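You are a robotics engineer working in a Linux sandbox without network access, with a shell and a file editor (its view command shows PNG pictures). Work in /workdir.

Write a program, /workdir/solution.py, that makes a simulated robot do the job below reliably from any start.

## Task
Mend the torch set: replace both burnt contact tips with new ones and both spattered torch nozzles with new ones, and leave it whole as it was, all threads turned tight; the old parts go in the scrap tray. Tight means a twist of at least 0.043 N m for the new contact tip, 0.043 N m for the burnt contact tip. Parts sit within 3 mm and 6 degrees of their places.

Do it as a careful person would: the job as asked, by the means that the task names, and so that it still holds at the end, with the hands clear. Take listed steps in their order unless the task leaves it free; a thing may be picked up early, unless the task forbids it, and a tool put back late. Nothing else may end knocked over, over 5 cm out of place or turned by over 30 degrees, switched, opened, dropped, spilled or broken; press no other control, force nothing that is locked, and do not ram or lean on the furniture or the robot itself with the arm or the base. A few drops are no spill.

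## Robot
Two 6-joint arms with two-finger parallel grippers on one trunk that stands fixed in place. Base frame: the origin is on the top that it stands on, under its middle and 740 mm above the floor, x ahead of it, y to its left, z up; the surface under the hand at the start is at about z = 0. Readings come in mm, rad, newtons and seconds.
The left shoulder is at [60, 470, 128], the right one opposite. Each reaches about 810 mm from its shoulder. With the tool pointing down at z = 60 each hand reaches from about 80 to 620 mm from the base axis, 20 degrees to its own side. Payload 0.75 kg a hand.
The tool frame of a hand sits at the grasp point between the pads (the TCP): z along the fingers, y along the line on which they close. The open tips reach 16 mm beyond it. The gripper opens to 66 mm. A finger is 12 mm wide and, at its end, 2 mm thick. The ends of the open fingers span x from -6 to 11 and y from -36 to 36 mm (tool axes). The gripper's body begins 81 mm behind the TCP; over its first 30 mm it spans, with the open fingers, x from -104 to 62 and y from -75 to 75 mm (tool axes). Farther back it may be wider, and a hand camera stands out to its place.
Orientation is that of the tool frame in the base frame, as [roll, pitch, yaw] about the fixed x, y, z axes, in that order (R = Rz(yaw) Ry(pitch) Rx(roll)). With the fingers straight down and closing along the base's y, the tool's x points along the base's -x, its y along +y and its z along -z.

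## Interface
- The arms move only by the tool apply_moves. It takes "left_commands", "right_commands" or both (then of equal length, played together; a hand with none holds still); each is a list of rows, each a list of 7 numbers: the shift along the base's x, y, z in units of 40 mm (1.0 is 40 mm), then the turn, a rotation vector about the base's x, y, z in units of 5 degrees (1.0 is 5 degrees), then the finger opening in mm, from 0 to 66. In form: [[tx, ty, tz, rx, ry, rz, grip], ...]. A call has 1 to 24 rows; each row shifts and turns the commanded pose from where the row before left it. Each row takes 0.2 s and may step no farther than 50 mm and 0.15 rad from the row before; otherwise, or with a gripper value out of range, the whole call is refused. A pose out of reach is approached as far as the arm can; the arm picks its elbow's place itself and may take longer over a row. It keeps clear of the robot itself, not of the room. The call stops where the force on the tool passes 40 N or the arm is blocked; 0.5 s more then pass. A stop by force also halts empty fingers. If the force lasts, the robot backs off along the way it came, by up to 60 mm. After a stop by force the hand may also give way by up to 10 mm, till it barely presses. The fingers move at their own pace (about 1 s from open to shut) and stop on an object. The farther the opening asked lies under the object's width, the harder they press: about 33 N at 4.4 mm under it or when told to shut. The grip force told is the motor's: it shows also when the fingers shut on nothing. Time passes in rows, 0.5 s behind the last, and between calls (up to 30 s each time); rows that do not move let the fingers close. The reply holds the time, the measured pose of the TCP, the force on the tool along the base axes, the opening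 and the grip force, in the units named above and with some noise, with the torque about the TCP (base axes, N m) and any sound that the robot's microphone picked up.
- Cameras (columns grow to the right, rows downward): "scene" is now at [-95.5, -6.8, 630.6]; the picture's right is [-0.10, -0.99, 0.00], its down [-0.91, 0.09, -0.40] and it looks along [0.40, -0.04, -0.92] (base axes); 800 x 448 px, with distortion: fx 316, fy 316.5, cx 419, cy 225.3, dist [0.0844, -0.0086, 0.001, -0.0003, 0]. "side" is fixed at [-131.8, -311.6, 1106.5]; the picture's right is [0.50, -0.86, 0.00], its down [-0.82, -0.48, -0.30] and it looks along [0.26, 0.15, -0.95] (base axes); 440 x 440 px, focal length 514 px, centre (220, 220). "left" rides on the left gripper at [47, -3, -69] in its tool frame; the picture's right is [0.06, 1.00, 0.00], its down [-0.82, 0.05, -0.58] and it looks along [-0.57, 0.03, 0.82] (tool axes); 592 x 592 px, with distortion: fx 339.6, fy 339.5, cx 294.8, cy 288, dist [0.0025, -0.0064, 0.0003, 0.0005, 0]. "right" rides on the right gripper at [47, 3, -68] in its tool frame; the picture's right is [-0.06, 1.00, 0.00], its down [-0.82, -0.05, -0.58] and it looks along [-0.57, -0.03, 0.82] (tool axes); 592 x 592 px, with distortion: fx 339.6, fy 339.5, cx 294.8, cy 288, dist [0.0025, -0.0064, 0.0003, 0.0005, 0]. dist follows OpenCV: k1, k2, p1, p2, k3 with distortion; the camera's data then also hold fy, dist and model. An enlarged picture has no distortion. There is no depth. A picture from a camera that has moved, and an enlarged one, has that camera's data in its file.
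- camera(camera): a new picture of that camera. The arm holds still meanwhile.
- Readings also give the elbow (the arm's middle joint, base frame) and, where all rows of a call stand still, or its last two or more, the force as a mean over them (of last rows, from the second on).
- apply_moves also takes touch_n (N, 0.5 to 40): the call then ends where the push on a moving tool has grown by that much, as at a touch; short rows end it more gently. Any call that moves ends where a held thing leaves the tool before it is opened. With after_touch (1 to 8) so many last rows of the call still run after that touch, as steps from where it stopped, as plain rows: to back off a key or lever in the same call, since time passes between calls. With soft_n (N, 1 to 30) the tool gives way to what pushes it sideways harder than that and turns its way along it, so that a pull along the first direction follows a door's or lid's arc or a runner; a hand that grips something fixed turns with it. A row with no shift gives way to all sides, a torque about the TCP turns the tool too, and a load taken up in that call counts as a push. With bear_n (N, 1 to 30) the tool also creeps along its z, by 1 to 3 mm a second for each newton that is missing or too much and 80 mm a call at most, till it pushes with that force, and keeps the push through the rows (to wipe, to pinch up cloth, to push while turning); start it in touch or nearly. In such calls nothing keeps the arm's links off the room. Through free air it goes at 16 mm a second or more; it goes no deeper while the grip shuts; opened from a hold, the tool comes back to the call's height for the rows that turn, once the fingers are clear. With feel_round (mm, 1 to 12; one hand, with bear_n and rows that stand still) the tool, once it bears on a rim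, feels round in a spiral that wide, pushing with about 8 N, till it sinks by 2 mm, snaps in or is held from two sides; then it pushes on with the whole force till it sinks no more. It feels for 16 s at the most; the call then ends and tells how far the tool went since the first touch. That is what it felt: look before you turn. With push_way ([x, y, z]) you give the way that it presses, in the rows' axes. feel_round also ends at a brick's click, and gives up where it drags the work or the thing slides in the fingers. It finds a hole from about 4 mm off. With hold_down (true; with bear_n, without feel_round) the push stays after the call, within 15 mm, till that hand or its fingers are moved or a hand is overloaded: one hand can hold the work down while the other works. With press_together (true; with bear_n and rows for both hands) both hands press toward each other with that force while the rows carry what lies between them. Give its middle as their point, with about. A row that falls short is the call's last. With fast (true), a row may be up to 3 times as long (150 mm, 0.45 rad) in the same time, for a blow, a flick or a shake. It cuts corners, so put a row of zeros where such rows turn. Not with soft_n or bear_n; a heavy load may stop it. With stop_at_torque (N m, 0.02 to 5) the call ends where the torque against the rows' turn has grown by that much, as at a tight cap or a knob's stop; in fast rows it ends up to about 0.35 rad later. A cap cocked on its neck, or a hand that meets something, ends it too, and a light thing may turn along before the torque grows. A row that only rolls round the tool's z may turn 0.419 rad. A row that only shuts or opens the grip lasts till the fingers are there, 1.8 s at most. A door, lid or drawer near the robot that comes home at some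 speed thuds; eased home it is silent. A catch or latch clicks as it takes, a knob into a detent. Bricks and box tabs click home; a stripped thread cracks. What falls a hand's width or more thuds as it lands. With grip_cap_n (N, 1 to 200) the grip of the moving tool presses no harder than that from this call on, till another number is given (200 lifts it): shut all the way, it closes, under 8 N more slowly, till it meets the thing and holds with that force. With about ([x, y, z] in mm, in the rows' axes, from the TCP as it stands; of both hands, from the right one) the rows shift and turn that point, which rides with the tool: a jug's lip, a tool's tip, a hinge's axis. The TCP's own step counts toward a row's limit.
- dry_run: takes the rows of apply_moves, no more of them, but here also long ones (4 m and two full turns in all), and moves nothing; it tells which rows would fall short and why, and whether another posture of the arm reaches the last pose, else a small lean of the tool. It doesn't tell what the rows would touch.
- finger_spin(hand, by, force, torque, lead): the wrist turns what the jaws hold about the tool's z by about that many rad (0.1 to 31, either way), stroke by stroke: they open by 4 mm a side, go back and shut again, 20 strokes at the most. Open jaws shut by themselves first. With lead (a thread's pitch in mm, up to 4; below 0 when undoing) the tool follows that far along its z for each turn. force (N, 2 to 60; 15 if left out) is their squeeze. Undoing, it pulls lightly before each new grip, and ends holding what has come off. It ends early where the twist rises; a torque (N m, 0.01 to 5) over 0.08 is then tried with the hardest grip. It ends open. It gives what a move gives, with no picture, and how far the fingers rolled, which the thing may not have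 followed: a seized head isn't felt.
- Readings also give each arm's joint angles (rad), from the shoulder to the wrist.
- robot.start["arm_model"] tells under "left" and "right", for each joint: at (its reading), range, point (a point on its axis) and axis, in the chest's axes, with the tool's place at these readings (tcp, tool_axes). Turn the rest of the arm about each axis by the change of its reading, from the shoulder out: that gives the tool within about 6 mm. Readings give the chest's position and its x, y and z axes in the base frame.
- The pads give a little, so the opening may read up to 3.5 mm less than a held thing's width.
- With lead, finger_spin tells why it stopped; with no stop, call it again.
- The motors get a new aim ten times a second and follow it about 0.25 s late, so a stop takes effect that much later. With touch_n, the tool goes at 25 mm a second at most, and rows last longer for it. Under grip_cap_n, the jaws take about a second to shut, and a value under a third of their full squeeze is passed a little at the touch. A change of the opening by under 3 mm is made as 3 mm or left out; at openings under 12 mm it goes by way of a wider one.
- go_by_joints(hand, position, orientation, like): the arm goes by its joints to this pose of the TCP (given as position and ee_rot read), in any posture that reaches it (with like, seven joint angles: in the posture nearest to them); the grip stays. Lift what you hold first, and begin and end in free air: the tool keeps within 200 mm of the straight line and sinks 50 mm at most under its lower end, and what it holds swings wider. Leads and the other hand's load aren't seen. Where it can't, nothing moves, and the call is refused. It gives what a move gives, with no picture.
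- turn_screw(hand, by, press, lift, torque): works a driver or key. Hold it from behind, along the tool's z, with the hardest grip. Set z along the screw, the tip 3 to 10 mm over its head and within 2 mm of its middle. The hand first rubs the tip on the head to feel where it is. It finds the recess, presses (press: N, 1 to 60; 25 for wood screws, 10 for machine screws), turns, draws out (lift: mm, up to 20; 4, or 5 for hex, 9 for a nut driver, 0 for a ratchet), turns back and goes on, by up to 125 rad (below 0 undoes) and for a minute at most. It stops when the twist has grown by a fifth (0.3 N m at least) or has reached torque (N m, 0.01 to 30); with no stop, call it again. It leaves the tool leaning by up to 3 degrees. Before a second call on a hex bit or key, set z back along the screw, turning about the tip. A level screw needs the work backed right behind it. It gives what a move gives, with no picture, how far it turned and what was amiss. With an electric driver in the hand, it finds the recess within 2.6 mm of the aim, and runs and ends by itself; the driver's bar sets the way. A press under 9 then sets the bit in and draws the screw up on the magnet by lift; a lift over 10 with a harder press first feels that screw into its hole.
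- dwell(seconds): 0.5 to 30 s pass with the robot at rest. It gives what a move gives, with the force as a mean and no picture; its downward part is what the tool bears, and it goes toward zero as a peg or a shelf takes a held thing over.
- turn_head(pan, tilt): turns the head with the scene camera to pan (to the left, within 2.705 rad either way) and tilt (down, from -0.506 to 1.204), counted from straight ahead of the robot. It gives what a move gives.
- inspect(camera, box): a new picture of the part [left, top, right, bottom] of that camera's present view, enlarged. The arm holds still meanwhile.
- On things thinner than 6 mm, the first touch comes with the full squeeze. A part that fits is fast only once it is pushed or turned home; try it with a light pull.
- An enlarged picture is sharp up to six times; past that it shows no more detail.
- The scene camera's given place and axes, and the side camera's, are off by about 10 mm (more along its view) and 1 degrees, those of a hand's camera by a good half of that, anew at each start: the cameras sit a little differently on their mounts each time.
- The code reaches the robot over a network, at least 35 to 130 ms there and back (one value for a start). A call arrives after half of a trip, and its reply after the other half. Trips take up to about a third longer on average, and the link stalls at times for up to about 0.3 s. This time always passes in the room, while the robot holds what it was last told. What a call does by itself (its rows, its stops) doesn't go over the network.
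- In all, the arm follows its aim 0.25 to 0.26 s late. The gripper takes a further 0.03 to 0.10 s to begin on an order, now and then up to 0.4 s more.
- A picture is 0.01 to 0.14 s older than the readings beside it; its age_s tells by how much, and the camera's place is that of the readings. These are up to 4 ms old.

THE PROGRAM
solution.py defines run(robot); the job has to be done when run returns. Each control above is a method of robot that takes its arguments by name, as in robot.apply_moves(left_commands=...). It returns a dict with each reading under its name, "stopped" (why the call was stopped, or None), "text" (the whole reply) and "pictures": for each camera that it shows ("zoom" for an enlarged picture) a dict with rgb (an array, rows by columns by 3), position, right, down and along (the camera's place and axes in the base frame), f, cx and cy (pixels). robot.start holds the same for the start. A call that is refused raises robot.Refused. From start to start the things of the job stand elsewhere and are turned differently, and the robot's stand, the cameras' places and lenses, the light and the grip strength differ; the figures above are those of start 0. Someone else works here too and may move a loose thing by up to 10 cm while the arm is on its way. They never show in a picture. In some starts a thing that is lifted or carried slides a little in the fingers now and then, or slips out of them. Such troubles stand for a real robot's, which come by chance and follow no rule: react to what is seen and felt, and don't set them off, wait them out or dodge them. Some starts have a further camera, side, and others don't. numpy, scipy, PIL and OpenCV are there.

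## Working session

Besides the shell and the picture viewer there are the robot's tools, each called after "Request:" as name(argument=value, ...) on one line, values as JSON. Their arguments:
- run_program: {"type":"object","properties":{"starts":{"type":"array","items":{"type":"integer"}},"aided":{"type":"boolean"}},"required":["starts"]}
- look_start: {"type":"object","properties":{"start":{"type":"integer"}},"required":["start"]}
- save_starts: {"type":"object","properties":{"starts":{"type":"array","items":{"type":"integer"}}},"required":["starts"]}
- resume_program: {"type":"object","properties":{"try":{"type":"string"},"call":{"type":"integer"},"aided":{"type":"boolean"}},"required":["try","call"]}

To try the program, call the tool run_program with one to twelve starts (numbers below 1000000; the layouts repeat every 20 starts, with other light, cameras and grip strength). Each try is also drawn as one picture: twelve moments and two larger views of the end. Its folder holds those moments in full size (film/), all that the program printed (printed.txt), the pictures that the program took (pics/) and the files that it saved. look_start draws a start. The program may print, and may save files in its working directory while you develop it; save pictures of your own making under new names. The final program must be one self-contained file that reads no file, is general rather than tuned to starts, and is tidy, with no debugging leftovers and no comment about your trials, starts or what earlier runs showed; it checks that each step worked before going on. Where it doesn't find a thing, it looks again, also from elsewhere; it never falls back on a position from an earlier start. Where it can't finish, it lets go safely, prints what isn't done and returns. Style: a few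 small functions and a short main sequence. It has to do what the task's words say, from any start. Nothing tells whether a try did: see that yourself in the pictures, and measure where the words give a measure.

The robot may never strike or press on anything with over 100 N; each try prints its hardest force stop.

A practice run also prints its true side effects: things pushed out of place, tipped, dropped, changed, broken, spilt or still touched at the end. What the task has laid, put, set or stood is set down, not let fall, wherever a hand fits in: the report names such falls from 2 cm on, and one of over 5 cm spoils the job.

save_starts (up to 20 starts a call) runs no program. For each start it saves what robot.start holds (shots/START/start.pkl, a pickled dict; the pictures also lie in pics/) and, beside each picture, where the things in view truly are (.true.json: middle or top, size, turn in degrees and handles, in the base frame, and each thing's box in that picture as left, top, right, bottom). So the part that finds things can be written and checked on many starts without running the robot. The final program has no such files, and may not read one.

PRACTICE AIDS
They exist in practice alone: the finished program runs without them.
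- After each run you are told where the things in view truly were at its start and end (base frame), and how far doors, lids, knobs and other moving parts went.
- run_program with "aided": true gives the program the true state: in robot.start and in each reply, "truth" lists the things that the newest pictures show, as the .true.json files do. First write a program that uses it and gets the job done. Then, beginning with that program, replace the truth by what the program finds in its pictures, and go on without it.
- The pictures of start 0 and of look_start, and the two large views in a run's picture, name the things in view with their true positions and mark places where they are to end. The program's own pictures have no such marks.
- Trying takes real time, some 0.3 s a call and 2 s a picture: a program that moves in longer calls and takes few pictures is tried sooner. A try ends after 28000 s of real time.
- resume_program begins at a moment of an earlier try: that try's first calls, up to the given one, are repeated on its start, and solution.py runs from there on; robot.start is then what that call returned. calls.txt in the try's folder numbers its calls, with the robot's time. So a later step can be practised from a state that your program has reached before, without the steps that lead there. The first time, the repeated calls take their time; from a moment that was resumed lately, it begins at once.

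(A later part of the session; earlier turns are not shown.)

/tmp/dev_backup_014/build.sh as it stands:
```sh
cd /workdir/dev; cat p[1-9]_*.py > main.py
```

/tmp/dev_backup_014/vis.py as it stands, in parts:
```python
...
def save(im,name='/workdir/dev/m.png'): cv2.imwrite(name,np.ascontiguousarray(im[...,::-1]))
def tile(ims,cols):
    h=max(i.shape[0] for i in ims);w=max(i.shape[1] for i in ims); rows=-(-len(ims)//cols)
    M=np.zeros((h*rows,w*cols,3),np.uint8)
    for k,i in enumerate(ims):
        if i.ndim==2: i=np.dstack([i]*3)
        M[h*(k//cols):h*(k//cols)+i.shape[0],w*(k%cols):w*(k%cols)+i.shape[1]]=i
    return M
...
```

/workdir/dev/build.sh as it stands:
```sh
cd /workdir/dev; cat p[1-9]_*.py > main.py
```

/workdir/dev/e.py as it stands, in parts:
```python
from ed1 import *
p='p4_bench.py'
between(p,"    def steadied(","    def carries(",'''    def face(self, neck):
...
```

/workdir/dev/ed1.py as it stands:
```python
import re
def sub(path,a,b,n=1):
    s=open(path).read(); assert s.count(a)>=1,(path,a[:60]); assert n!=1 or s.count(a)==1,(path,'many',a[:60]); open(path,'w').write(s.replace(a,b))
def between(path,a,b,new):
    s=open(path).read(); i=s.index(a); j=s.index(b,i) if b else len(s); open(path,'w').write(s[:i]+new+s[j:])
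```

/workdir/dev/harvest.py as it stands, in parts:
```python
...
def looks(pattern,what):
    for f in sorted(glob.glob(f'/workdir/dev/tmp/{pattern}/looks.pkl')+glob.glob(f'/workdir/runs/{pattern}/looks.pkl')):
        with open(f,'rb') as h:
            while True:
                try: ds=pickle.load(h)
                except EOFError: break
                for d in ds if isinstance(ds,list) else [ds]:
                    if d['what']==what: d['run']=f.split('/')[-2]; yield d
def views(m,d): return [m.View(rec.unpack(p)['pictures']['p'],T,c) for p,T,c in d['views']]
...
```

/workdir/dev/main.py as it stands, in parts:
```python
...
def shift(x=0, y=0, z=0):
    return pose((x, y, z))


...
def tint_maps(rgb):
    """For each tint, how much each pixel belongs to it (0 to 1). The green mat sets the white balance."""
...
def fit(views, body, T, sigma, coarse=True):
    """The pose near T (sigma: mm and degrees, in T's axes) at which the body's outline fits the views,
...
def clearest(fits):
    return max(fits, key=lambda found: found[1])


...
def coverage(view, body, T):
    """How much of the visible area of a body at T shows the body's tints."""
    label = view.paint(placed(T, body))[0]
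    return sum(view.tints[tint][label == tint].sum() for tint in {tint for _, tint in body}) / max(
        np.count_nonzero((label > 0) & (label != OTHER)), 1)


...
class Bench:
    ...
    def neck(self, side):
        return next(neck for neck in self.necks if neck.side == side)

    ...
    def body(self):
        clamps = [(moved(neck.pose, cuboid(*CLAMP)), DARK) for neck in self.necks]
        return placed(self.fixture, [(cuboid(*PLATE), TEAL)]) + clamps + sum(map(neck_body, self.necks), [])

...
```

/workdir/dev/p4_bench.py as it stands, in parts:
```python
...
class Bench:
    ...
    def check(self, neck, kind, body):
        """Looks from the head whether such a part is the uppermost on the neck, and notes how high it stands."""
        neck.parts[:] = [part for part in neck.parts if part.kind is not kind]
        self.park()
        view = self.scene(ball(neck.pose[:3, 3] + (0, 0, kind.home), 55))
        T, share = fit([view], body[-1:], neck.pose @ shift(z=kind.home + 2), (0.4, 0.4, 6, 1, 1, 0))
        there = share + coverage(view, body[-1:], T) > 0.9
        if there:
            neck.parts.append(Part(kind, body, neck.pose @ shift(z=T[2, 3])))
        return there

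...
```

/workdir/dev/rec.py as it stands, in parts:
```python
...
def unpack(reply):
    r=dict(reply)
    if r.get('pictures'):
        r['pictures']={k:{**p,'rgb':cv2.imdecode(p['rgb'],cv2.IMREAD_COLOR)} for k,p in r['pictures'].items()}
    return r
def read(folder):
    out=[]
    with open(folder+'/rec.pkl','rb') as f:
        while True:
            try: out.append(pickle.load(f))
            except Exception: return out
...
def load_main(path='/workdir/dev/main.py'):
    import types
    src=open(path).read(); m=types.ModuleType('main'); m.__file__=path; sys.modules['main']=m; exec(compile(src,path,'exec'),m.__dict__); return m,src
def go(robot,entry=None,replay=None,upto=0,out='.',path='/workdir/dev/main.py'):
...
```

View /workdir/runs/027_start79/film.png

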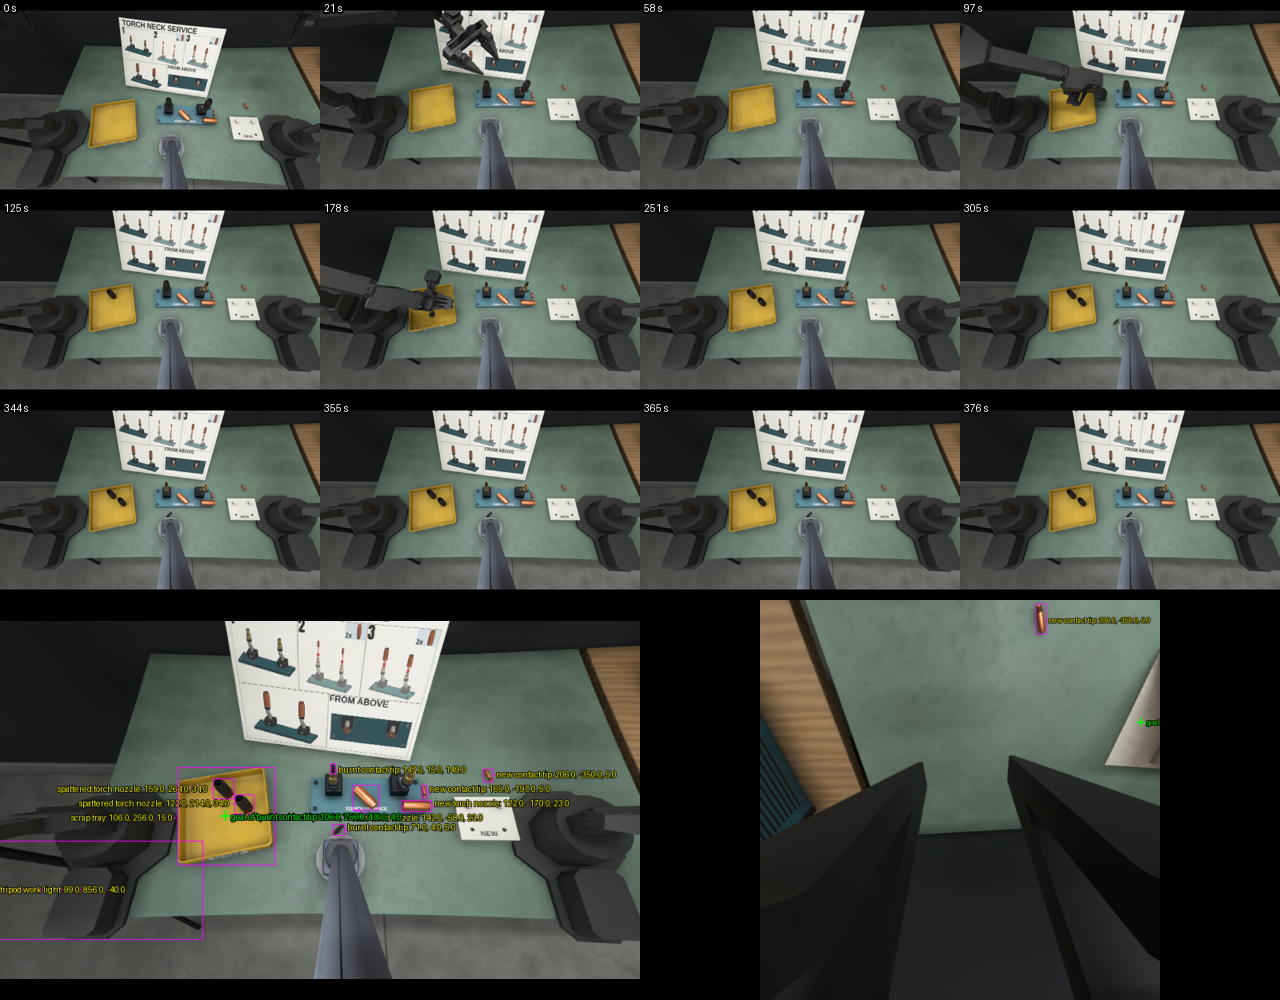

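```bash
cd /workdir/dev; grep -B1 " check " /workdir/runs/027_start70/log.txt | head -30 | cut -c1-150; cat > t58.py <<'E'
import rec,sys,numpy as np,cv2
from vis import save,tile
m,_=rec.load_main()
ims=[]; old=rec.read('/workdir/runs/'+sys.argv[1])
for n in map(int,sys.argv[2:]):
    nm,k,r=old[n]; r=rec.unpack(r); p=list(r['pictures'].values())[0]
    print(n,[(t['name'],t['centre']) for t in r.get('truth',[]) if 'nozzle' in t['name'] and 'new' not in t['name']])
    rgb=p['rgb']; t=m.tint_maps(rgb.astype(np.float32))
    h,w=rgb.shape[:2]; s=min(h,w); c=lambda a:cv2.resize(a[(h-s)//2:(h+s)//2,(w-s)//2:(w+s)//2],(300,300))
    ims.append(np.hstack([c(rgb),c(np.uint8(np.dstack([t[m.COPPER],t[m.BURNT],t[m.DARK]])*255))]))
save(tile(ims,2))
E
python3 t58.py 027_start70 $(grep " check " /workdir/runs/027_start70/log.txt | head -6 | cut -d' ' -f1)
```

```text
70 t91   fit 0.47 [ -0.1   0.4 -21.3  -0.7   0.1   0. ] at [192.4 -35.4 115.7]
70 t91   check right nozzle old 115.7
--
96 t127   fit 0.47 [ -0.1   0.4 -21.3  -0.7   0.1   0. ] at [192.4 -35.4 115.7]
96 t127   check right nozzle old 115.7
--
125 t168   fit 0.46 [ -0.1   0.4 -21.4  -0.7   0.1  -0. ] at [192.4 -35.4 115.6]
125 t168   check right nozzle old 115.6
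--
152 t205   fit 0.46 [ -0.1   0.4 -21.3  -0.7   0.1   0. ] at [192.4 -35.4 115.7]
152 t205   check right nozzle old 115.7
--
177 t240   fit 0.09 [ 0.1  0.4  1.   0.1 -0.  -0. ] at [192.6 -35.4 138. ]
177 t240   check right nozzle old 138.0
--
395 t588   fit 0.21 [-0.  -0.  -1.5  0.  -0.  -0. ] at [191.9 114.2 149.5]
395 t588   check left contact tip old False
70 [('spattered torch nozzle', [197.0, 115.0, 135.0]), ('spattered torch nozzle', [196.0, -32.0, 148.0])]
96 [('spattered torch nozzle', [197.0, 115.0, 135.0]), ('spattered torch nozzle', [196.0, -32.0, 148.0])]
125 [('spattered torch nozzle', [197.0, 115.0, 135.0]), ('spattered torch nozzle', [196.0, -32.0, 148.0])]
152 [('spattered torch nozzle', [197.0, 115.0, 135.0]), ('spattered torch nozzle', [196.0, -32.0, 148.0])]
177 [('spattered torch nozzle', [197.0, 115.0, 135.0]), ('spattered torch nozzle', [196.0, -33.0, 148.0])]
395 [('spattered torch nozzle', [149.0, 230.0, 34.0]), ('spattered torch nozzle', [166.0, 291.0, 34.0])]
```

View /workdir/dev/m.png

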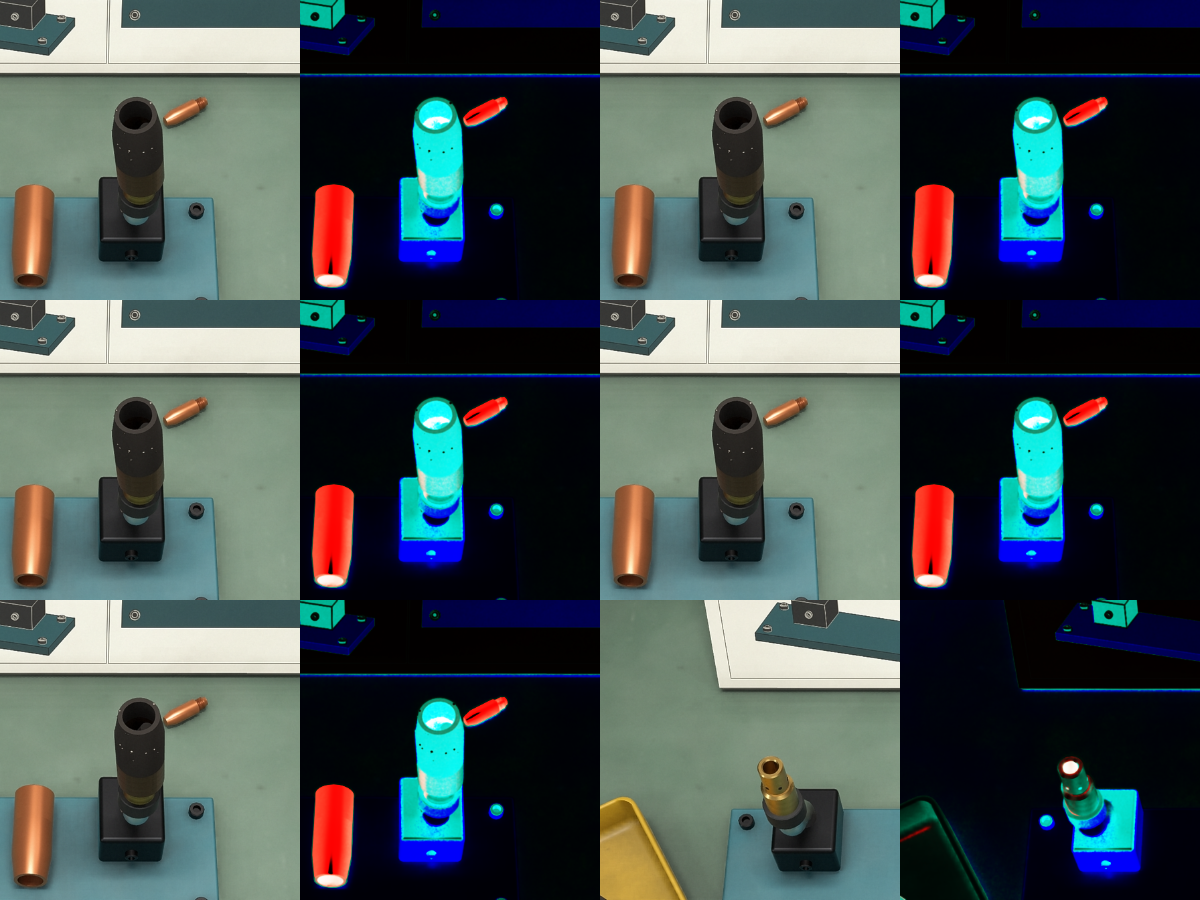

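```bash
cd /workdir/dev; cat harvest.py; ls /workdir/runs/027_start70 /workdir/runs/025_start133; cat t47.py
```

```text
"""replays tries (or hooks into live ones) and stores the pictures and inputs of check / watch / loose-part looks"""
import rec,sys,pickle,glob,os,numpy as np
def hook(m,R,folder):
    f=open(folder+'/looks.pkl','wb'); init=m.View.__init__; made=[]
    def put(d,views):
        d.update(n=R.n,truth=R.last.get('truth'),views=[(rec.pack({'pictures':{'p':p}}),T,c) for p,T,c in views]); pickle.dump(d,f); f.flush()
    def vi(v,picture,T,cover=()):
        init(v,picture,T,cover); v.made=(picture,T,list(cover)); made.append(v.made); del made[:-2]
    m.View.__init__=vi
    P=lambda p:(p.kind.name,p.body is p.kind.new,p.pose)
    ck=m.Bench.check
    def check(b,neck,kind,body):
        r=ck(b,neck,kind,body); put(dict(what='check',neck=neck.pose,side=neck.side,kind=kind.name,new=body is kind.new,res=r),made[-1:]); return r
    m.Bench.check=check
    w=m.watch
    def watch(b,arm,neck):
        d=dict(what='watch',part=P(arm.load._replace(pose=arm.pose@arm.load.pose)),neck=neck.pose,parts=[P(p) for p in neck.parts],arm=arm.pose,res=None)
        try: d['res']=w(b,arm,neck); return d['res']
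        finally: put(d,made[-2:])
    m.watch=watch
    fl=m.fit_loose
    def fit_loose(v,*a):
        r=fl(v,*a); body,T=a if len(a)==2 else a[0][1:]; k=m.TIP if body is m.TIP.new or body is m.TIP.old else m.NOZZLE
        put(dict(what='pick' if v.T[2,3]<200 else 'loose',part=(k.name,body is k.new,T),res=r),[v.made]); return r
    m.fit_loose=fit_loose
def harvest(folder):
    import io,contextlib
    d='/workdir/dev/tmp/'+os.path.basename(folder); os.makedirs(d,exist_ok=True)
    with contextlib.redirect_stdout(io.StringIO()): rec.go(None,None,folder,10**6,d,folder+'/main_copy.py')
def looks(pattern,what):
    for f in sorted(glob.glob(f'/workdir/dev/tmp/{pattern}/looks.pkl')+glob.glob(f'/workdir/runs/{pattern}/looks.pkl')):
        with open(f,'rb') as h:
            while True:
                try: ds=pickle.load(h)
                except EOFError: break
                for d in ds if isinstance(ds,list) else [ds]:
                    if d['what']==what: d['run']=f.split('/')[-2]; yield d
def views(m,d): return [m.View(rec.unpack(p)['pictures']['p'],T,c) for p,T,c in d['views']]
def part(m,p):
    k=m.TIP if p[0]==m.TIP.name else m.NOZZLE; return m.Part(k,k.new if p[1] else k.old,p[2])
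def draw(m,v,body,T,text='',size=240,pad=25):
    import cv2
    im=np.clip(255*(v.rgb/255)**.75,0,255).astype(np.uint8); uv=v.project(np.vstack([c for c,_ in m.placed(T,body)]))
    lo=np.maximum(uv.min(0)-pad,0); hi=np.minimum(uv.max(0)+pad,im.shape[1::-1]); c=(lo+hi)/2; h=max(hi-lo)/2
    sc=size/(2*h); M=np.array([[sc,0,size/2-sc*c[0]],[0,sc,size/2-sc*c[1]]]); out=cv2.warpAffine(im,M,(size,size),flags=cv2.INTER_CUBIC)
    p,n,t=m.outline(v,body,T)
    for u in v.project(m.moved(T,p))@M[:,:2].T+M[:,2]: cv2.circle(out,tuple(np.int32(u+.5)),0 if size<220 else 1,(0,255,0),-1)
    cv2.putText(out,text,(3,14),0,.45,(255,255,0),1); return out
if __name__=='__main__':
    for f in sys.argv[1:]: harvest(f)
/workdir/runs/025_start133:
calls.txt
film
film.png
log.txt
looks.pkl
main_copy.py
pics
printed.txt
rec.pkl
solution.py

/workdir/runs/027_start70:
calls.txt
film
film.png
log.txt
looks.pkl
main_copy.py
pics
printed.txt
rec.pkl
solution.py
from harvest import *
import sys
m,_=rec.load_main()
np.set_printoptions(precision=1,suppress=True,linewidth=200)
for d in looks(sys.argv[1],'watch'):
    if d['res'] is None or not d['truth']: continue
    name='new torch nozzle' if d['part'][0]=='nozzle' else 'new contact tip'
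    T=d['res']; c=[t for t in d['truth'] if t['name']==name and t['centre'][2]>160]
    if not c: continue
    x0,y0=eval(sys.argv[2]); neck=min([(x0,y0),(x0,y0+150)],key=lambda p:abs(p[1]-d['neck'][1,3]))
    print(d['n'],name[4:],'est',T[:3,3]-d['neck'][:3,3],np.degrees(T[:2,2]),'true',np.array(c[0]['centre'])-(*neck,0),c[0].get('tilt'),'cam',d['views'][0][1][:3,3])
```

```bash
cd /workdir/dev; cat > t59.py <<'E'
from harvest import *
import collections
m,_=rec.load_main()
np.set_printoptions(precision=2,suppress=True,linewidth=200)
def old(v,neck,kind,body):
    T,share=m.fit([v],body[-1:],neck@m.shift(z=kind.home+2),(0.4,0.4,6,1,1,0)); return T,share
def new(v,neck,kind,body):
    return m.clearest(m.fit([v],body[-1:],neck@m.shift(z=z),(0.7,0.7,2.5,1.5,1.5,0)) for z in (kind.home,kind.loose,kind.seat+3))
rows=collections.defaultdict(list)
names={('nozzle',1):'new torch nozzle',('nozzle',0):'spattered torch nozzle',('contact tip',1):'new contact tip',('contact tip',0):'burnt contact tip'}
for d in looks('02[0567]*','check'):
    if not d['truth']: continue
    kind=m.TIP if d['kind']==m.TIP.name else m.NOZZLE; body=kind.new if d['new'] else kind.old
    c=[t['centre'] for t in d['truth'] if t['name']==names[d['kind'],d['new']] and t['centre'][2]>120 and abs(t['centre'][1]-d['neck'][1,3])<30]
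    v=views(m,d)[0]; out=[]
    for f in (old,new):
        T,s=f(v,d['neck'],kind,body); out+=[s+m.coverage(v,body[-1:],T),T[2,3]-(c[0][2] if c else 0)]
    rows[d['kind'],d['new'],c[0][2]>kind.home+1 if c else None].append(out+[d['run'],d['n']])
for k,r in rows.items():
    a=np.array([x[:4] for x in r]); print(k,len(r),'min',a.min(0),'median',np.median(a,0),'max',a.max(0))
E
time python3 t59.py
```

```text
('contact tip', True, False) 48 min [ 1.52 -1.91  1.62 -1.18] median [ 1.75 -0.58  1.78 -0.42] max [1.96 0.32 1.94 1.08]
('nozzle', True, False) 48 min [ 1.71 -0.36  1.7  -0.92] median [ 1.87  0.06  1.87 -0.48] max [1.94 0.82 1.95 1.69]
('nozzle', True, None) 12 min [  0.22 122.84   0.18 135.  ] median [  0.24 124.88   0.19 135.  ] max [  0.33 125.49   0.32 159.03]
('contact tip', True, None) 4 min [  0.53 149.8    0.53 148.99] median [  0.57 150.34   0.62 149.87] max [  0.75 150.85   0.74 150.46]
('nozzle', False, None) 8 min [  0.49 114.45   0.23 138.89] median [  0.6  114.91   0.34 142.42] max [  0.67 121.5    0.38 161.04]
('nozzle', False, True) 8 min [  0.94 -32.35   1.59  -2.51] median [  1.36 -26.4    1.59  -2.12] max [1.62 6.99 1.63 6.47]
('contact tip', False, None) 15 min [  0.47 149.53   0.47 149.41] median [  0.51 149.7    0.54 149.52] max [  0.57 152.26   0.56 152.44]
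('contact tip', False, True) 1 min [ 1.66 -0.56  1.66 -1.21] median [ 1.66 -0.56  1.66 -1.21] max [ 1.66 -0.56  1.66 -1.21]
real	0m22.357s
user	0m21.578s
sys	0m0.846s
```

```bash
cd /workdir/dev; sed -i 's/kind.seat+3))/kind.seat))/; s/(0.7,0.7,2.5,1.5,1.5,0)/(0.5,0.5,2.5,1.5,1.5,0)/; s/02\[0567\]/02[04567]/' t59.py; python3 t59.py; cat > e1.py <<'E'
from ed1 import sub, between
sub('p4_bench.py','''        T, share = fit([view], body[-1:], neck.pose @ shift(z=kind.home + 2), (0.4, 0.4, 6, 1, 1, 0))
        there = share + coverage(view, body[-1:], T) > 0.9
''','''        T, share = clearest(fit([view], body[-1:], neck.pose @ shift(z=height), (0.5, 0.5, 2.5, 1.5, 1.5, 0))
                            for height in (kind.home, kind.loose, kind.seat))
        there = share + coverage(view, body[-1:], T) > 1.1
''')
E
python3 e1.py; sh build.sh
```

```text
('contact tip', True, False) 72 min [ 1.52 -1.94  1.64 -1.86] median [ 1.77 -0.64  1.8  -0.49] max [1.96 0.89 1.93 0.9 ]
('nozzle', True, False) 72 min [ 1.71 -0.42  1.71 -0.58] median [ 1.87  0.04  1.87 -0.1 ] max [1.94 0.82 1.95 2.31]
('nozzle', True, None) 20 min [  0.22 122.84   0.17 135.  ] median [  0.23 124.93   0.18 135.  ] max [  0.33 125.49   0.3  147.15]
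('contact tip', True, None) 6 min [  0.53 149.8    0.53 149.34] median [  0.64 149.94   0.68 149.79] max [  0.75 150.85   0.73 150.61]
('nozzle', False, None) 8 min [  0.49 114.45   0.27 139.26] median [  0.6  114.91   0.34 142.54] max [  0.67 121.5    0.38 147.59]
('nozzle', False, True) 8 min [  0.94 -32.35   1.11 -15.28] median [  1.36 -26.4    1.12 -15.15] max [1.62 6.99 1.62 5.08]
('contact tip', False, None) 15 min [  0.47 149.53   0.47 149.45] median [  0.51 149.7    0.54 149.58] max [  0.57 152.26   0.57 151.83]
('contact tip', False, True) 1 min [ 1.66 -0.56  1.66 -0.94] median [ 1.66 -0.56  1.66 -0.94] max [ 1.66 -0.56  1.66 -0.94]
```

```bash
cd /workdir/dev; cat > t59.py <<'E'
from harvest import *
import collections
m,_=rec.load_main()
np.set_printoptions(precision=2,suppress=True,linewidth=200)
def variant(sig,hs):
    return lambda v,neck,kind,body: m.clearest(m.fit([v],body[-1:],neck@m.shift(z=getattr(kind,h)),sig) for h in hs)
V=[variant((1,1,2.5,2,2,0),('home','loose')),variant((0.7,0.7,2.5,2,2,0),('home','loose','seat')),variant((0.4,0.4,3,2.5,2.5,0),('home','loose')),variant((1,1,3,1,1,0),('home','loose'))]
rows=collections.defaultdict(list)
names={('nozzle',1):'new torch nozzle',('nozzle',0):'spattered torch nozzle',('contact tip',1):'new contact tip',('contact tip',0):'burnt contact tip'}
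for d in looks('02[04567]*','check'):
    if not d['truth']: continue
    kind=m.TIP if d['kind']==m.TIP.name else m.NOZZLE; body=kind.new if d['new'] else kind.old
    c=[t['centre'] for t in d['truth'] if t['name']==names[d['kind'],d['new']] and t['centre'][2]>120 and abs(t['centre'][1]-d['neck'][1,3])<30]
    v=views(m,d)[0]; out=[]
    for f in V:
        T,s=f(v,d['neck'],kind,body); out+=[s+m.coverage(v,body[-1:],T),T[2,3]-(c[0][2] if c else T[2,3])]
    rows[d['kind'],d['new'],c[0][2]>kind.home+1 if c else None].append(out)
for k,r in rows.items():
    a=np.array(r); print(k,len(r),'\n   min',a.min(0),'\n   max',a.max(0))
E
python3 t59.py
```

```text
('contact tip', True, False) 72 
   min [ 1.65 -1.22  1.61 -1.55  1.66 -1.72  1.61 -1.28] 
   max [1.94 1.3  1.95 1.28 1.94 0.78 1.95 1.34]
('nozzle', True, False) 72 
   min [ 1.7  -1.63  1.71 -0.97  1.71 -0.43  1.7  -1.76] 
   max [1.95 3.83 1.95 4.58 1.95 1.25 1.95 2.7 ]
('nozzle', True, None) 20 
   min [0.17 0.   0.17 0.   0.17 0.   0.17 0.  ] 
   max [0.32 0.   0.32 0.   0.3  0.   0.33 0.  ]
('contact tip', True, None) 6 
   min [0.53 0.   0.53 0.   0.53 0.   0.53 0.  ] 
   max [0.73 0.   0.72 0.   0.73 0.   0.76 0.  ]
('nozzle', False, None) 8 
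   min [0.32 0.   0.27 0.   0.31 0.   0.34 0.  ] 
   max [0.38 0.   0.38 0.   0.38 0.   0.49 0.  ]
('nozzle', False, True) 8 
   min [  1.59  -2.37   1.59  -2.65   1.07 -17.2    1.15  -2.55] 
   max [1.63 2.63 1.64 5.01 1.62 4.19 1.62 4.47]
('contact tip', False, None) 15 
   min [0.47 0.   0.47 0.   0.49 0.   0.47 0.  ] 
   max [0.57 0.   0.57 0.   0.57 0.   0.56 0.  ]
('contact tip', False, True) 1 
   min [ 1.66 -1.66  1.66 -1.24  1.66 -0.5   1.66 -1.41] 
   max [ 1.66 -1.66  1.66 -1.24  1.66 -0.5   1.66 -1.41]
```

```bash
cd /workdir/dev; sed -i "s/^V=.*/V=[variant((0.4,1.2,2.5,2.5,1,0),('home','loose')),variant((0.3,1.5,3,2,1,0),('home','loose')),variant((0.4,2,3,3,1,0),('home','loose')),variant((0.3,1.5,2.5,2.5,1.5,0),('home','loose'))]/" t59.py; python3 t59.py
```

```text
('contact tip', True, False) 72 
   min [ 1.6  -1.56  1.62 -1.83  1.63 -1.76  1.66 -1.96] 
   max [1.96 0.98 1.94 0.83 1.94 0.8  1.94 0.82]
('nozzle', True, False) 72 
   min [ 1.7  -0.42  1.7  -0.29  1.7  -0.43  1.71 -0.29] 
   max [1.95 1.38 1.95 1.   1.95 1.59 1.95 1.55]
('nozzle', True, None) 20 
   min [0.17 0.   0.17 0.   0.27 0.   0.17 0.  ] 
   max [0.48 0.   0.49 0.   0.62 0.   0.47 0.  ]
('contact tip', True, None) 6 
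   min [0.53 0.   0.53 0.   0.53 0.   0.53 0.  ] 
   max [0.73 0.   0.76 0.   0.73 0.   0.74 0.  ]
('nozzle', False, None) 8 
   min [0.28 0.   0.32 0.   0.37 0.   0.31 0.  ] 
   max [0.38 0.   0.56 0.   0.55 0.   0.55 0.  ]
('nozzle', False, True) 8 
   min [ 1.58 -2.15  1.58 -2.15  1.59 -3.01  1.58 -2.11] 
   max [1.65 4.61 1.63 5.15 1.65 4.66 1.63 4.14]
('contact tip', False, None) 15 
   min [0.49 0.   0.49 0.   0.49 0.   0.49 0.  ] 
   max [0.56 0.   0.56 0.   0.56 0.   0.56 0.  ]
('contact tip', False, True) 1 
   min [ 1.66 -0.75  1.66 -0.55  1.66 -0.64  1.65 -0.65] 
   max [ 1.66 -0.75  1.66 -0.55  1.66 -0.64  1.65 -0.65]
```

```bash
cd /workdir/dev; cat > e1.py <<'E'
from ed1 import sub, between
sub('p4_bench.py','''(0.5, 0.5, 2.5, 1.5, 1.5, 0))
                            for height in (kind.home, kind.loose, kind.seat))
''','''(0.3, 1.5, 3, 2, 1, 0))
                            for height in (kind.home, kind.loose))
''')
E
python3 e1.py; sh build.sh; awk 'length>120{print FILENAME": "FNR": "length}' main.py; grep -h -B3 -A3 "STOP.*limit" /workdir/runs/027_start85/log.txt | cut -c1-160; cat > /workdir/solution.py <<'E'
import sys; sys.path.insert(0,'/workdir/dev')
import rec
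def run(robot): rec.go(robot)
E
```

```text
55 t83    TEXT heard: pop
55 t83    glide l [ 137.6 -131.3  223.9] miss [ 0.1  0.5 -1.5] 0.3 dq [ 0.  1.  1.  2.  3. -3.] F [0.4, -1.2, -0.2]
55 t83   > travel left [177.6 152.8 107.9] z [ 0.1  0.8 -0.6] q [-1.4  0.5  1.4  0.3  1.9  0.4]
56 t87    STOP stopped in row 12 (left hand): the force on the tool passed its limit at 49 N (the readings are from after the stop); the commanded pose is now t
57 t88    TROUBLE travel the left arm stopped in row 12 (left hand): the force on the tool passed its limit at 49 N (the readings are from after the stop)
57 t88  > scrap right nozzle
57 t88   > free_hands 
```

Request:
run_program(starts=[121,123,132,134,135,136,137,138,139,150,153,156], aided=true)

```text
start 121: the program ran to its end; ended at 1012 s after 663 calls; force stops 0; side effects: none; picture: runs/028_start121/film.png
truly, at the start (base frame, mm): new contact tip middle [133.0, -221.0, 5.0], turned 129.0 degrees; new torch nozzle middle [103.0, -16.0, 13.0], turned -114.0 degrees; new contact tip middle [21.0, -317.0, 5.0], turned -45.0 degrees; new torch nozzle middle [274.0, -13.0, 12.0], turned -23.0 degrees; burnt contact tip middle [197.0, 15.0, 149.0], turned -90.0 degrees; burnt contact tip middle [197.0, -135.0, 149.0], turned -90.0 degrees; spattered torch nozzle middle [197.0, 15.0, 135.0], turned -90.0 degrees; spattered torch nozzle middle [197.0, -135.0, 135.0], turned -90.0 degrees; scrap tray top [177.0, 222.0, 4.0], turned -88.0 degrees; tripod work light middle [149.0, 856.0, -40.0], turned 90.0 degrees; torch neck leaflet middle [424.0, 66.0, 133.0], turned -85.0 degrees; scrap tray middle [177.0, 222.0, 15.0], turned -88.0 degrees
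truly, at the end (base frame, mm): new contact tip middle [197.0, -135.0, 149.0], turned -21.0 degrees; new torch nozzle middle [197.0, -135.0, 135.0], turned -77.0 degrees; new contact tip middle [197.0, 15.0, 149.0], turned -50.0 degrees; new torch nozzle middle [197.0, 15.0, 135.0], turned -162.0 degrees; burnt contact tip middle [184.0, 266.0, 20.0], turned 44.0 degrees; burnt contact tip middle [140.0, 220.0, 20.0], turned 7.0 degrees; spattered torch nozzle middle [139.0, 173.0, 34.0], turned -120.0 degrees; spattered torch nozzle middle [233.0, 221.0, 34.0], turned -26.0 degrees; scrap tray top [177.0, 222.0, 4.0], turned -88.0 degrees; tripod work light middle [149.0, 856.0, -40.0], turned 90.0 degrees; scrap tray middle [177.0, 222.0, 15.0], turned -88.0 degrees

start 123: the program ran to its end; ended at 1182 s after 752 calls; force stops 0; side effects: none; picture: runs/028_start123/film.png
truly, at the start (base frame, mm): new contact tip middle [293.0, -127.0, 5.0], turned 169.0 degrees; new torch nozzle middle [83.0, 12.0, 13.0], turned -6.0 degrees; new contact tip middle [94.0, -122.0, 5.0], turned 21.0 degrees; new torch nozzle middle [237.0, -277.0, 13.0], turned 10.0 degrees; burnt contact tip middle [197.0, 65.0, 149.0], turned -90.0 degrees; burnt contact tip middle [197.0, -85.0, 149.0], turned -90.0 degrees; spattered torch nozzle middle [197.0, 65.0, 135.0], turned -90.0 degrees; spattered torch nozzle middle [197.0, -85.0, 135.0], turned -90.0 degrees; scrap tray top [116.0, 259.0, 4.0], turned -79.0 degrees; torch neck leaflet middle [438.0, 83.0, 133.0], turned -90.0 degrees; scrap tray middle [116.0, 259.0, 15.0], turned -79.0 degrees
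truly, at the end (base frame, mm): new contact tip middle [197.0, 65.0, 149.0], turned -136.0 degrees; new torch nozzle middle [197.0, 65.0, 135.0], turned -174.0 degrees; new contact tip middle [197.0, -85.0, 149.0], turned -159.0 degrees; new torch nozzle middle [197.0, -85.0, 135.0], turned -45.0 degrees; burnt contact tip middle [175.0, 226.0, 20.0], turned 77.0 degrees; burnt contact tip middle [78.0, 252.0, 20.0], turned -57.0 degrees; spattered torch nozzle middle [85.0, 206.0, 34.0], turned 0.0 degrees; spattered torch nozzle middle [168.0, 268.0, 34.0], turned -148.0 degrees; scrap tray top [116.0, 259.0, 4.0], turned -79.0 degrees; scrap tray middle [116.0, 259.0, 15.0], turned -79.0 degrees; tripod work light middle [149.0, 906.0, -40.0], turned 90.0 degrees
renew: the right arm stopped in row 9 (right hand): the held thing left the tool
renew: the right arm stopped in row 12 (right hand): the held thing left the tool

start 132: the program ran to its end; ended at 1039 s after 667 calls; force stops 0; side effects: none; picture: runs/028_start132/film.png
truly, at the start (base frame, mm): new contact tip middle [100.0, -97.0, 5.0], turned -87.0 degrees; new torch nozzle middle [39.0, -224.0, 13.0], turned 15.0 degrees; new contact tip middle [247.0, -170.0, 5.0], turned -21.0 degrees; new torch nozzle middle [190.0, -192.0, 20.0], turned 124.0 degrees; burnt contact tip middle [197.0, 65.0, 149.0], turned -90.0 degrees; burnt contact tip middle [197.0, -85.0, 149.0], turned -90.0 degrees; spattered torch nozzle middle [197.0, 65.0, 135.0], turned -90.0 degrees; spattered torch nozzle middle [197.0, -85.0, 135.0], turned -90.0 degrees; scrap tray top [134.0, 229.0, 4.0], turned -64.0 degrees; torch neck leaflet middle [423.0, -50.0, 133.0], turned -84.0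 degrees; scrap tray middle [134.0, 229.0, 15.0], turned -64.0 degrees
truly, at the end (base frame, mm): new contact tip middle [197.0, -85.0, 149.0], turned -66.0 degrees; new torch nozzle middle [197.0, -85.0, 135.0], turned -171.0 degrees; new contact tip middle [197.0, 65.0, 149.0], turned 171.0 degrees; new torch nozzle middle [197.0, 65.0, 135.0], turned -151.0 degrees; burnt contact tip middle [119.0, 172.0, 20.0], turned 132.0 degrees; burnt contact tip middle [97.0, 211.0, 20.0], turned -28.0 degrees; spattered torch nozzle middle [181.0, 252.0, 34.0], turned -91.0 degrees; spattered torch nozzle middle [161.0, 191.0, 34.0], turned -151.0 degrees; scrap tray top [134.0, 229.0, 4.0], turned -64.0 degrees; scrap tray middle [134.0, 229.0, 15.0], turned -64.0 degrees; tripod work light middle [149.0, 906.0, -40.0], turned 90.0 degrees

start 134: the program ran to its end; ended at 1074 s after 720 calls; force stops 0; side effects: none; picture: runs/028_start134/film.png
truly, at the start (base frame, mm): new contact tip middle [79.0, 23.0, 5.0], turned -30.0 degrees; new torch nozzle middle [183.0, -78.0, 23.0], turned -31.0 degrees; new contact tip middle [18.0, -235.0, 5.0], turned -176.0 degrees; new torch nozzle middle [83.0, -317.0, 27.0], turned 129.0 degrees; burnt contact tip middle [147.0, 15.0, 149.0], turned -90.0 degrees; burnt contact tip middle [147.0, -135.0, 149.0], turned -90.0 degrees; spattered torch nozzle middle [147.0, 15.0, 135.0], turned -90.0 degrees; spattered torch nozzle middle [147.0, -135.0, 135.0], turned -90.0 degrees; scrap tray top [144.0, 269.0, 4.0], turned -70.0 degrees; tripod work light middle [99.0, 856.0, -40.0], turned 90.0 degrees; scrap tray middle [144.0, 269.0, 15.0], turned -70.0 degrees
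truly, at the end (base frame, mm): new contact tip middle [147.0, 15.0, 149.0], turned 10.0 degrees; new torch nozzle middle [147.0, 15.0, 135.0], turned -11.0 degrees; new contact tip middle [147.0, -135.0, 149.0], turned -19.0 degrees; new torch nozzle middle [147.0, -135.0, 135.0], turned -27.0 degrees; burnt contact tip middle [208.0, 243.0, 20.0], turned 14.0 degrees; burnt contact tip middle [106.0, 254.0, 20.0], turned 131.0 degrees; spattered torch nozzle middle [122.0, 211.0, 34.0], turned 32.0 degrees; spattered torch nozzle middle [194.0, 286.0, 34.0], turned 124.0 degrees; scrap tray top [144.0, 269.0, 4.0], turned -70.0 degrees; scrap tray middle [144.0, 269.0, 15.0], turned -70.0 degrees; tripod work light middle [99.0, 856.0, -40.0], turned 90.0 degrees

start 135: the program ran to its end; ended at 1062 s after 639 calls; force stops 0; side effects: none; picture: runs/028_start135/film.png
truly, at the start (base frame, mm): new contact tip middle [142.0, 44.0, 5.0], turned 131.0 degrees; new torch nozzle middle [225.0, -194.0, 13.0], turned 62.0 degrees; new contact tip middle [58.0, -305.0, 5.0], turned -167.0 degrees; new torch nozzle middle [248.0, -372.0, 13.0], turned -46.0 degrees; burnt contact tip middle [197.0, -85.0, 149.0], turned -90.0 degrees; spattered torch nozzle middle [197.0, 65.0, 135.0], turned -90.0 degrees; spattered torch nozzle middle [197.0, -85.0, 135.0], turned -90.0 degrees; scrap tray top [109.0, 251.0, 4.0], turned -97.0 degrees; scrap tray middle [109.0, 251.0, 15.0], turned -97.0 degrees
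truly, at the end (base frame, mm): new contact tip middle [197.0, 65.0, 149.0], turned 61.0 degrees; new torch nozzle middle [197.0, -85.0, 135.0], turned -119.0 degrees; new contact tip middle [197.0, -85.0, 149.0], turned 154.0 degrees; new torch nozzle middle [197.0, 65.0, 135.0], turned -110.0 degrees; burnt contact tip middle [66.0, 255.0, 20.0], turned -170.0 degrees; burnt contact tip middle [109.0, 250.0, 20.0], turned 95.0 degrees; spattered torch nozzle middle [101.0, 203.0, 34.0], turned -1.0 degrees; spattered torch nozzle middle [154.0, 243.0, 34.0], turned -150.0 degrees; scrap tray top [109.0, 251.0, 4.0], turned -97.0 degrees; scrap tray middle [109.0, 251.0, 15.0], turned -97.0 degrees; tripod work light middle [149.0, 906.0, -40.0], turned 90.0 degrees

start 136: the program ran to its end; ended at 1140 s after 748 calls; force stops 0; side effects: none; picture: runs/028_start136/film.png
truly, at the start (base frame, mm): new contact tip middle [216.0, -358.0, 5.0], turned -51.0 degrees; new torch nozzle middle [9.0, -96.0, 13.0], turned 101.0 degrees; new contact tip middle [48.0, -82.0, 5.0], turned 136.0 degrees; new torch nozzle middle [115.0, -136.0, 22.0], turned 113.0 degrees; burnt contact tip middle [147.0, 15.0, 149.0], turned -90.0 degrees; burnt contact tip middle [147.0, -135.0, 149.0], turned -90.0 degrees; spattered torch nozzle middle [147.0, 15.0, 135.0], turned -90.0 degrees; spattered torch nozzle middle [147.0, -135.0, 135.0], turned -90.0 degrees; scrap tray top [25.0, 247.0, 4.0], turned -85.0 degrees; torch neck leaflet middle [394.0, -162.0, 133.0], turned -75.0 degrees; tripod work light middle [99.0, 856.0, -40.0], turned 90.0 degrees
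truly, at the end (base frame, mm): new contact tip middle [147.0, -135.0, 149.0], turned 166.0 degrees; new torch nozzle middle [147.0, 15.0, 135.0], turned -119.0 degrees; new contact tip middle [147.0, 15.0, 149.0], turned -169.0 degrees; new torch nozzle middle [147.0, -135.0, 135.0], turned -166.0 degrees; burnt contact tip middle [76.0, 210.0, 20.0], turned 76.0 degrees; burnt contact tip middle [26.0, 251.0, 20.0], turned 108.0 degrees; spattered torch nozzle middle [-14.0, 201.0, 34.0], turned -116.0 degrees; spattered torch nozzle middle [75.0, 256.0, 34.0], turned -29.0 degrees; scrap tray top [25.0, 247.0, 4.0], turned -85.0 degrees; torch neck leaflet middle [394.0, -162.0, 133.0], turned -75.0 degrees; tripod work light middle [99.0, 856.0, -40.0], turned 90.0 degrees
renew: the nozzle cannot be seen in the fingers

start 137: the program ran to its end; ended at 952 s after 605 calls; force stops 0; side effects: none; picture: runs/028_start137/film.png
truly, at the start (base frame, mm): new contact tip middle [66.0, -136.0, 5.0], turned 166.0 degrees; new torch nozzle middle [161.0, -86.0, 23.0], turned -73.0 degrees; new contact tip middle [36.0, -212.0, 5.0], turned 82.0 degrees; new torch nozzle middle [87.0, -70.0, 17.0], turned -123.0 degrees; burnt contact tip middle [147.0, 15.0, 149.0], turned -90.0 degrees; burnt contact tip middle [147.0, -135.0, 149.0], turned -90.0 degrees; spattered torch nozzle middle [147.0, 15.0, 135.0], turned -90.0 degrees; spattered torch nozzle middle [147.0, -135.0, 135.0], turned -90.0 degrees; scrap tray top [139.0, 227.0, 4.0], turned -128.0 degrees; tripod work light middle [99.0, 856.0, -40.0], turned 90.0 degrees
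truly, at the end (base frame, mm): new contact tip middle [147.0, -135.0, 149.0], turned -13.0 degrees; new torch nozzle middle [147.0, 15.0, 135.0], turned 76.0 degrees; new contact tip middle [147.0, 15.0, 149.0], turned -127.0 degrees; new torch nozzle middle [147.0, -135.0, 135.0], turned -40.0 degrees; burnt contact tip middle [116.0, 195.0, 20.0], turned 161.0 degrees; burnt contact tip middle [209.0, 238.0, 20.0], turned 4.0 degrees; spattered torch nozzle middle [153.0, 170.0, 34.0], turned 31.0 degrees; spattered torch nozzle middle [141.0, 220.0, 34.0], turned -119.0 degrees; scrap tray top [139.0, 227.0, 4.0], turned -128.0 degrees; tripod work light middle [99.0, 856.0, -40.0], turned 90.0 degrees; scrap tray middle [139.0, 227.0, 15.0], turned -128.0 degrees

start 138: the program ran to its end; ended at 971 s after 604 calls; force stops 0; side effects: none; picture: runs/028_start138/film.png
truly, at the start (base frame, mm): new contact tip middle [58.0, -144.0, 5.0], turned -147.0 degrees; new torch nozzle middle [219.0, -172.0, 12.0], turned -154.0 degrees; new contact tip middle [244.0, -226.0, 5.0], turned 163.0 degrees; new torch nozzle middle [178.0, -9.0, 23.0], turned 179.0 degrees; burnt contact tip middle [197.0, 65.0, 149.0], turned -90.0 degrees; burnt contact tip middle [197.0, -85.0, 149.0], turned -90.0 degrees; spattered torch nozzle middle [197.0, 65.0, 135.0], turned -90.0 degrees; spattered torch nozzle middle [197.0, -85.0, 135.0], turned -90.0 degrees; scrap tray top [118.0, 243.0, 4.0], turned -59.0 degrees; torch neck leaflet middle [448.0, -78.0, 133.0], turned -101.0 degrees; scrap tray middle [118.0, 243.0, 15.0], turned -59.0 degrees
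truly, at the end (base frame, mm): new contact tip middle [197.0, 65.0, 149.0], turned -157.0 degrees; new torch nozzle middle [197.0, -85.0, 135.0], turned -135.0 degrees; new contact tip middle [197.0, -85.0, 149.0], turned -177.0 degrees; new torch nozzle middle [197.0, 65.0, 135.0], turned 55.0 degrees; burnt contact tip middle [83.0, 219.0, 20.0], turned 128.0 degrees; burnt contact tip middle [106.0, 180.0, 20.0], turned 63.0 degrees; spattered torch nozzle middle [124.0, 243.0, 34.0], turned 1.0 degrees; spattered torch nozzle middle [185.0, 228.0, 34.0], turned -152.0 degrees; scrap tray top [118.0, 242.0, 4.0], turned -59.0 degrees; scrap tray middle [118.0, 242.0, 15.0], turned -59.0 degrees; tripod work light middle [149.0, 906.0, -40.0], turned 90.0 degrees

start 139: the program ran to its end; ended at 1126 s after 728 calls; force stops 0; side effects: none; picture: runs/028_start139/film.png
truly, at the start (base frame, mm): new contact tip middle [206.0, -350.0, 5.0], turned 17.0 degrees; new torch nozzle middle [142.0, -58.0, 23.0], turned -50.0 degrees; new contact tip middle [165.0, -197.0, 5.0], turned -91.0 degrees; new torch nozzle middle [122.0, -170.0, 23.0], turned -2.0 degrees; burnt contact tip middle [147.0, 15.0, 149.0], turned -90.0 degrees; burnt contact tip middle [147.0, -135.0, 149.0], turned -90.0 degrees; spattered torch nozzle middle [147.0, 15.0, 135.0], turned -90.0 degrees; spattered torch nozzle middle [147.0, -135.0, 135.0], turned -90.0 degrees; scrap tray top [106.0, 256.0, 4.0], turned -79.0 degrees; scrap tray middle [106.0, 256.0, 15.0], turned -79.0 degrees; tripod work light middle [99.0, 856.0, -40.0], turned 90.0 degrees; torch neck leaflet middle [373.0, 22.0, 133.0], turned -98.0 degrees
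truly, at the end (base frame, mm): new contact tip middle [147.0, -135.0, 149.0], turned -180.0 degrees; new torch nozzle middle [147.0, 15.0, 135.0], turned 144.0 degrees; new contact tip middle [147.0, 15.0, 149.0], turned 74.0 degrees; new torch nozzle middle [147.0, -135.0, 135.0], turned -78.0 degrees; burnt contact tip middle [81.0, 205.0, 20.0], turned 163.0 degrees; burnt contact tip middle [70.0, 248.0, 20.0], turned 99.0 degrees; spattered torch nozzle middle [123.0, 215.0, 34.0], turned 31.0 degrees; spattered torch nozzle middle [158.0, 271.0, 34.0], turned 123.0 degrees; scrap tray top [106.0, 256.0, 4.0], turned -79.0 degrees; tripod work light middle [99.0, 856.0, -40.0], turned 90.0 degrees; scrap tray middle [106.0, 256.0, 15.0], turned -79.0 degrees
renew: the right arm stopped in row 9 (right hand): the held thing left the tool
renew: the right arm stopped in row 10 (right hand): the held thing left the tool

start 150: the program ran to its end; ended at 1027 s after 641 calls; force stops 0; side effects: none; picture: runs/028_start150/film.png
truly, at the start (base frame, mm): new contact tip middle [277.0, -208.0, 5.0], turned 136.0 degrees; new torch nozzle middle [48.0, -102.0, 13.0], turned 86.0 degrees; new contact tip middle [315.0, -75.0, 5.0], turned -60.0 degrees; new torch nozzle middle [211.0, 26.0, 23.0], turned 88.0 degrees; burnt contact tip middle [197.0, 115.0, 149.0], turned -90.0 degrees; burnt contact tip middle [197.0, -35.0, 149.0], turned -90.0 degrees; spattered torch nozzle middle [197.0, 115.0, 135.0], turned -90.0 degrees; spattered torch nozzle middle [197.0, -35.0, 135.0], turned -90.0 degrees; scrap tray top [118.0, 263.0, 4.0], turned -61.0 degrees; torch neck leaflet middle [442.0, -22.0, 133.0], turned -90.0 degrees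; scrap tray middle [118.0, 263.0, 15.0], turned -61.0 degrees
truly, at the end (base frame, mm): new contact tip middle [197.0, -35.0, 149.0], turned 176.0 degrees; new torch nozzle middle [197.0, -35.0, 135.0], turned 156.0 degrees; new contact tip middle [197.0, 115.0, 149.0], turned -45.0 degrees; new torch nozzle middle [197.0, 115.0, 135.0], turned -36.0 degrees; burnt contact tip middle [125.0, 264.0, 20.0], turned 155.0 degrees; burnt contact tip middle [186.0, 248.0, 20.0], turned 150.0 degrees; spattered torch nozzle middle [110.0, 201.0, 34.0], turned -33.0 degrees; spattered torch nozzle middle [166.0, 288.0, 34.0], turned 1.0 degrees; scrap tray top [118.0, 262.0, 4.0], turned -61.0 degrees; scrap tray middle [118.0, 262.0, 15.0], turned -61.0 degrees
renew: the nozzle is no longer where it was

start 153: the program ran to its end; ended at 1024 s after 632 calls; force stops 0; side effects: none; picture: runs/028_start153/film.png
truly, at the start (base frame, mm): new contact tip middle [32.0, -85.0, 5.0], turned -130.0 degrees; new torch nozzle middle [115.0, -2.0, 13.0], turned -163.0 degrees; new contact tip middle [104.0, -116.0, 5.0], turned 22.0 degrees; new torch nozzle middle [244.0, -253.0, 13.0], turned 81.0 degrees; burnt contact tip middle [197.0, 65.0, 149.0], turned -90.0 degrees; burnt contact tip middle [197.0, -85.0, 149.0], turned -90.0 degrees; spattered torch nozzle middle [197.0, 65.0, 135.0], turned -90.0 degrees; spattered torch nozzle middle [197.0, -85.0, 135.0], turned -90.0 degrees; scrap tray top [243.0, 282.0, 4.0], turned -117.0 degrees; torch neck leaflet middle [507.0, -42.0, 133.0], turned -91.0 degrees; scrap tray middle [243.0, 282.0, 15.0], turned -117.0 degrees
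truly, at the end (base frame, mm): new contact tip middle [197.0, 65.0, 149.0], turned -95.0 degrees; new torch nozzle middle [197.0, -85.0, 135.0], turned -40.0 degrees; new contact tip middle [197.0, -85.0, 149.0], turned -66.0 degrees; new torch nozzle middle [197.0, 65.0, 135.0], turned -130.0 degrees; burnt contact tip middle [229.0, 246.0, 20.0], turned 53.0 degrees; burnt contact tip middle [250.0, 288.0, 20.0], turned 37.0 degrees; spattered torch nozzle middle [267.0, 224.0, 34.0], turned -90.0 degrees; spattered torch nozzle middle [311.0, 303.0, 34.0], turned -123.0 degrees; scrap tray top [243.0, 282.0, 4.0], turned -117.0 degrees; scrap tray middle [243.0, 282.0, 15.0], turned -117.0 degrees; tripod work light middle [149.0, 906.0, -40.0], turned 90.0 degrees

start 156: the program ran to its end; ended at 1191 s after 753 calls; force stops 0; side effects: none; picture: runs/028_start156/film.png
truly, at the start (base frame, mm): new contact tip middle [216.0, -358.0, 5.0], turned -51.0 degrees; new torch nozzle middle [9.0, -96.0, 13.0], turned 101.0 degrees; new contact tip middle [48.0, -82.0, 5.0], turned 136.0 degrees; new torch nozzle middle [115.0, -136.0, 22.0], turned 114.0 degrees; burnt contact tip middle [147.0, 15.0, 149.0], turned -90.0 degrees; burnt contact tip middle [147.0, -135.0, 149.0], turned -90.0 degrees; spattered torch nozzle middle [147.0, 15.0, 135.0], turned -90.0 degrees; spattered torch nozzle middle [147.0, -135.0, 135.0], turned -90.0 degrees; scrap tray top [25.0, 247.0, 4.0], turned -85.0 degrees; torch neck leaflet middle [394.0, -161.0, 133.0], turned -75.0 degrees; tripod work light middle [99.0, 856.0, -40.0], turned 90.0 degrees
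truly, at the end (base frame, mm): new contact tip middle [147.0, -135.0, 149.0], turned -172.0 degrees; new torch nozzle middle [148.0, -135.0, 135.0], turned -149.0 degrees; new contact tip middle [147.0, 15.0, 149.0], turned -81.0 degrees; new torch nozzle middle [147.0, 15.0, 135.0], turned -34.0 degrees; burnt contact tip middle [31.0, 208.0, 20.0], turned 10.0 degrees; burnt contact tip middle [27.0, 250.0, 20.0], turned 130.0 degrees; spattered torch nozzle middle [-14.0, 201.0, 34.0], turned -117.0 degrees; spattered torch nozzle middle [73.0, 254.0, 34.0], turned -29.0 degrees; scrap tray top [25.0, 247.0, 4.0], turned -85.0 degrees; tripod work light middle [99.0, 856.0, -40.0], turned 90.0 degrees; torch neck leaflet middle [394.0, -161.0, 133.0], turned -75.0 degrees
renew: the nozzle cannot be seen in the fingers
```

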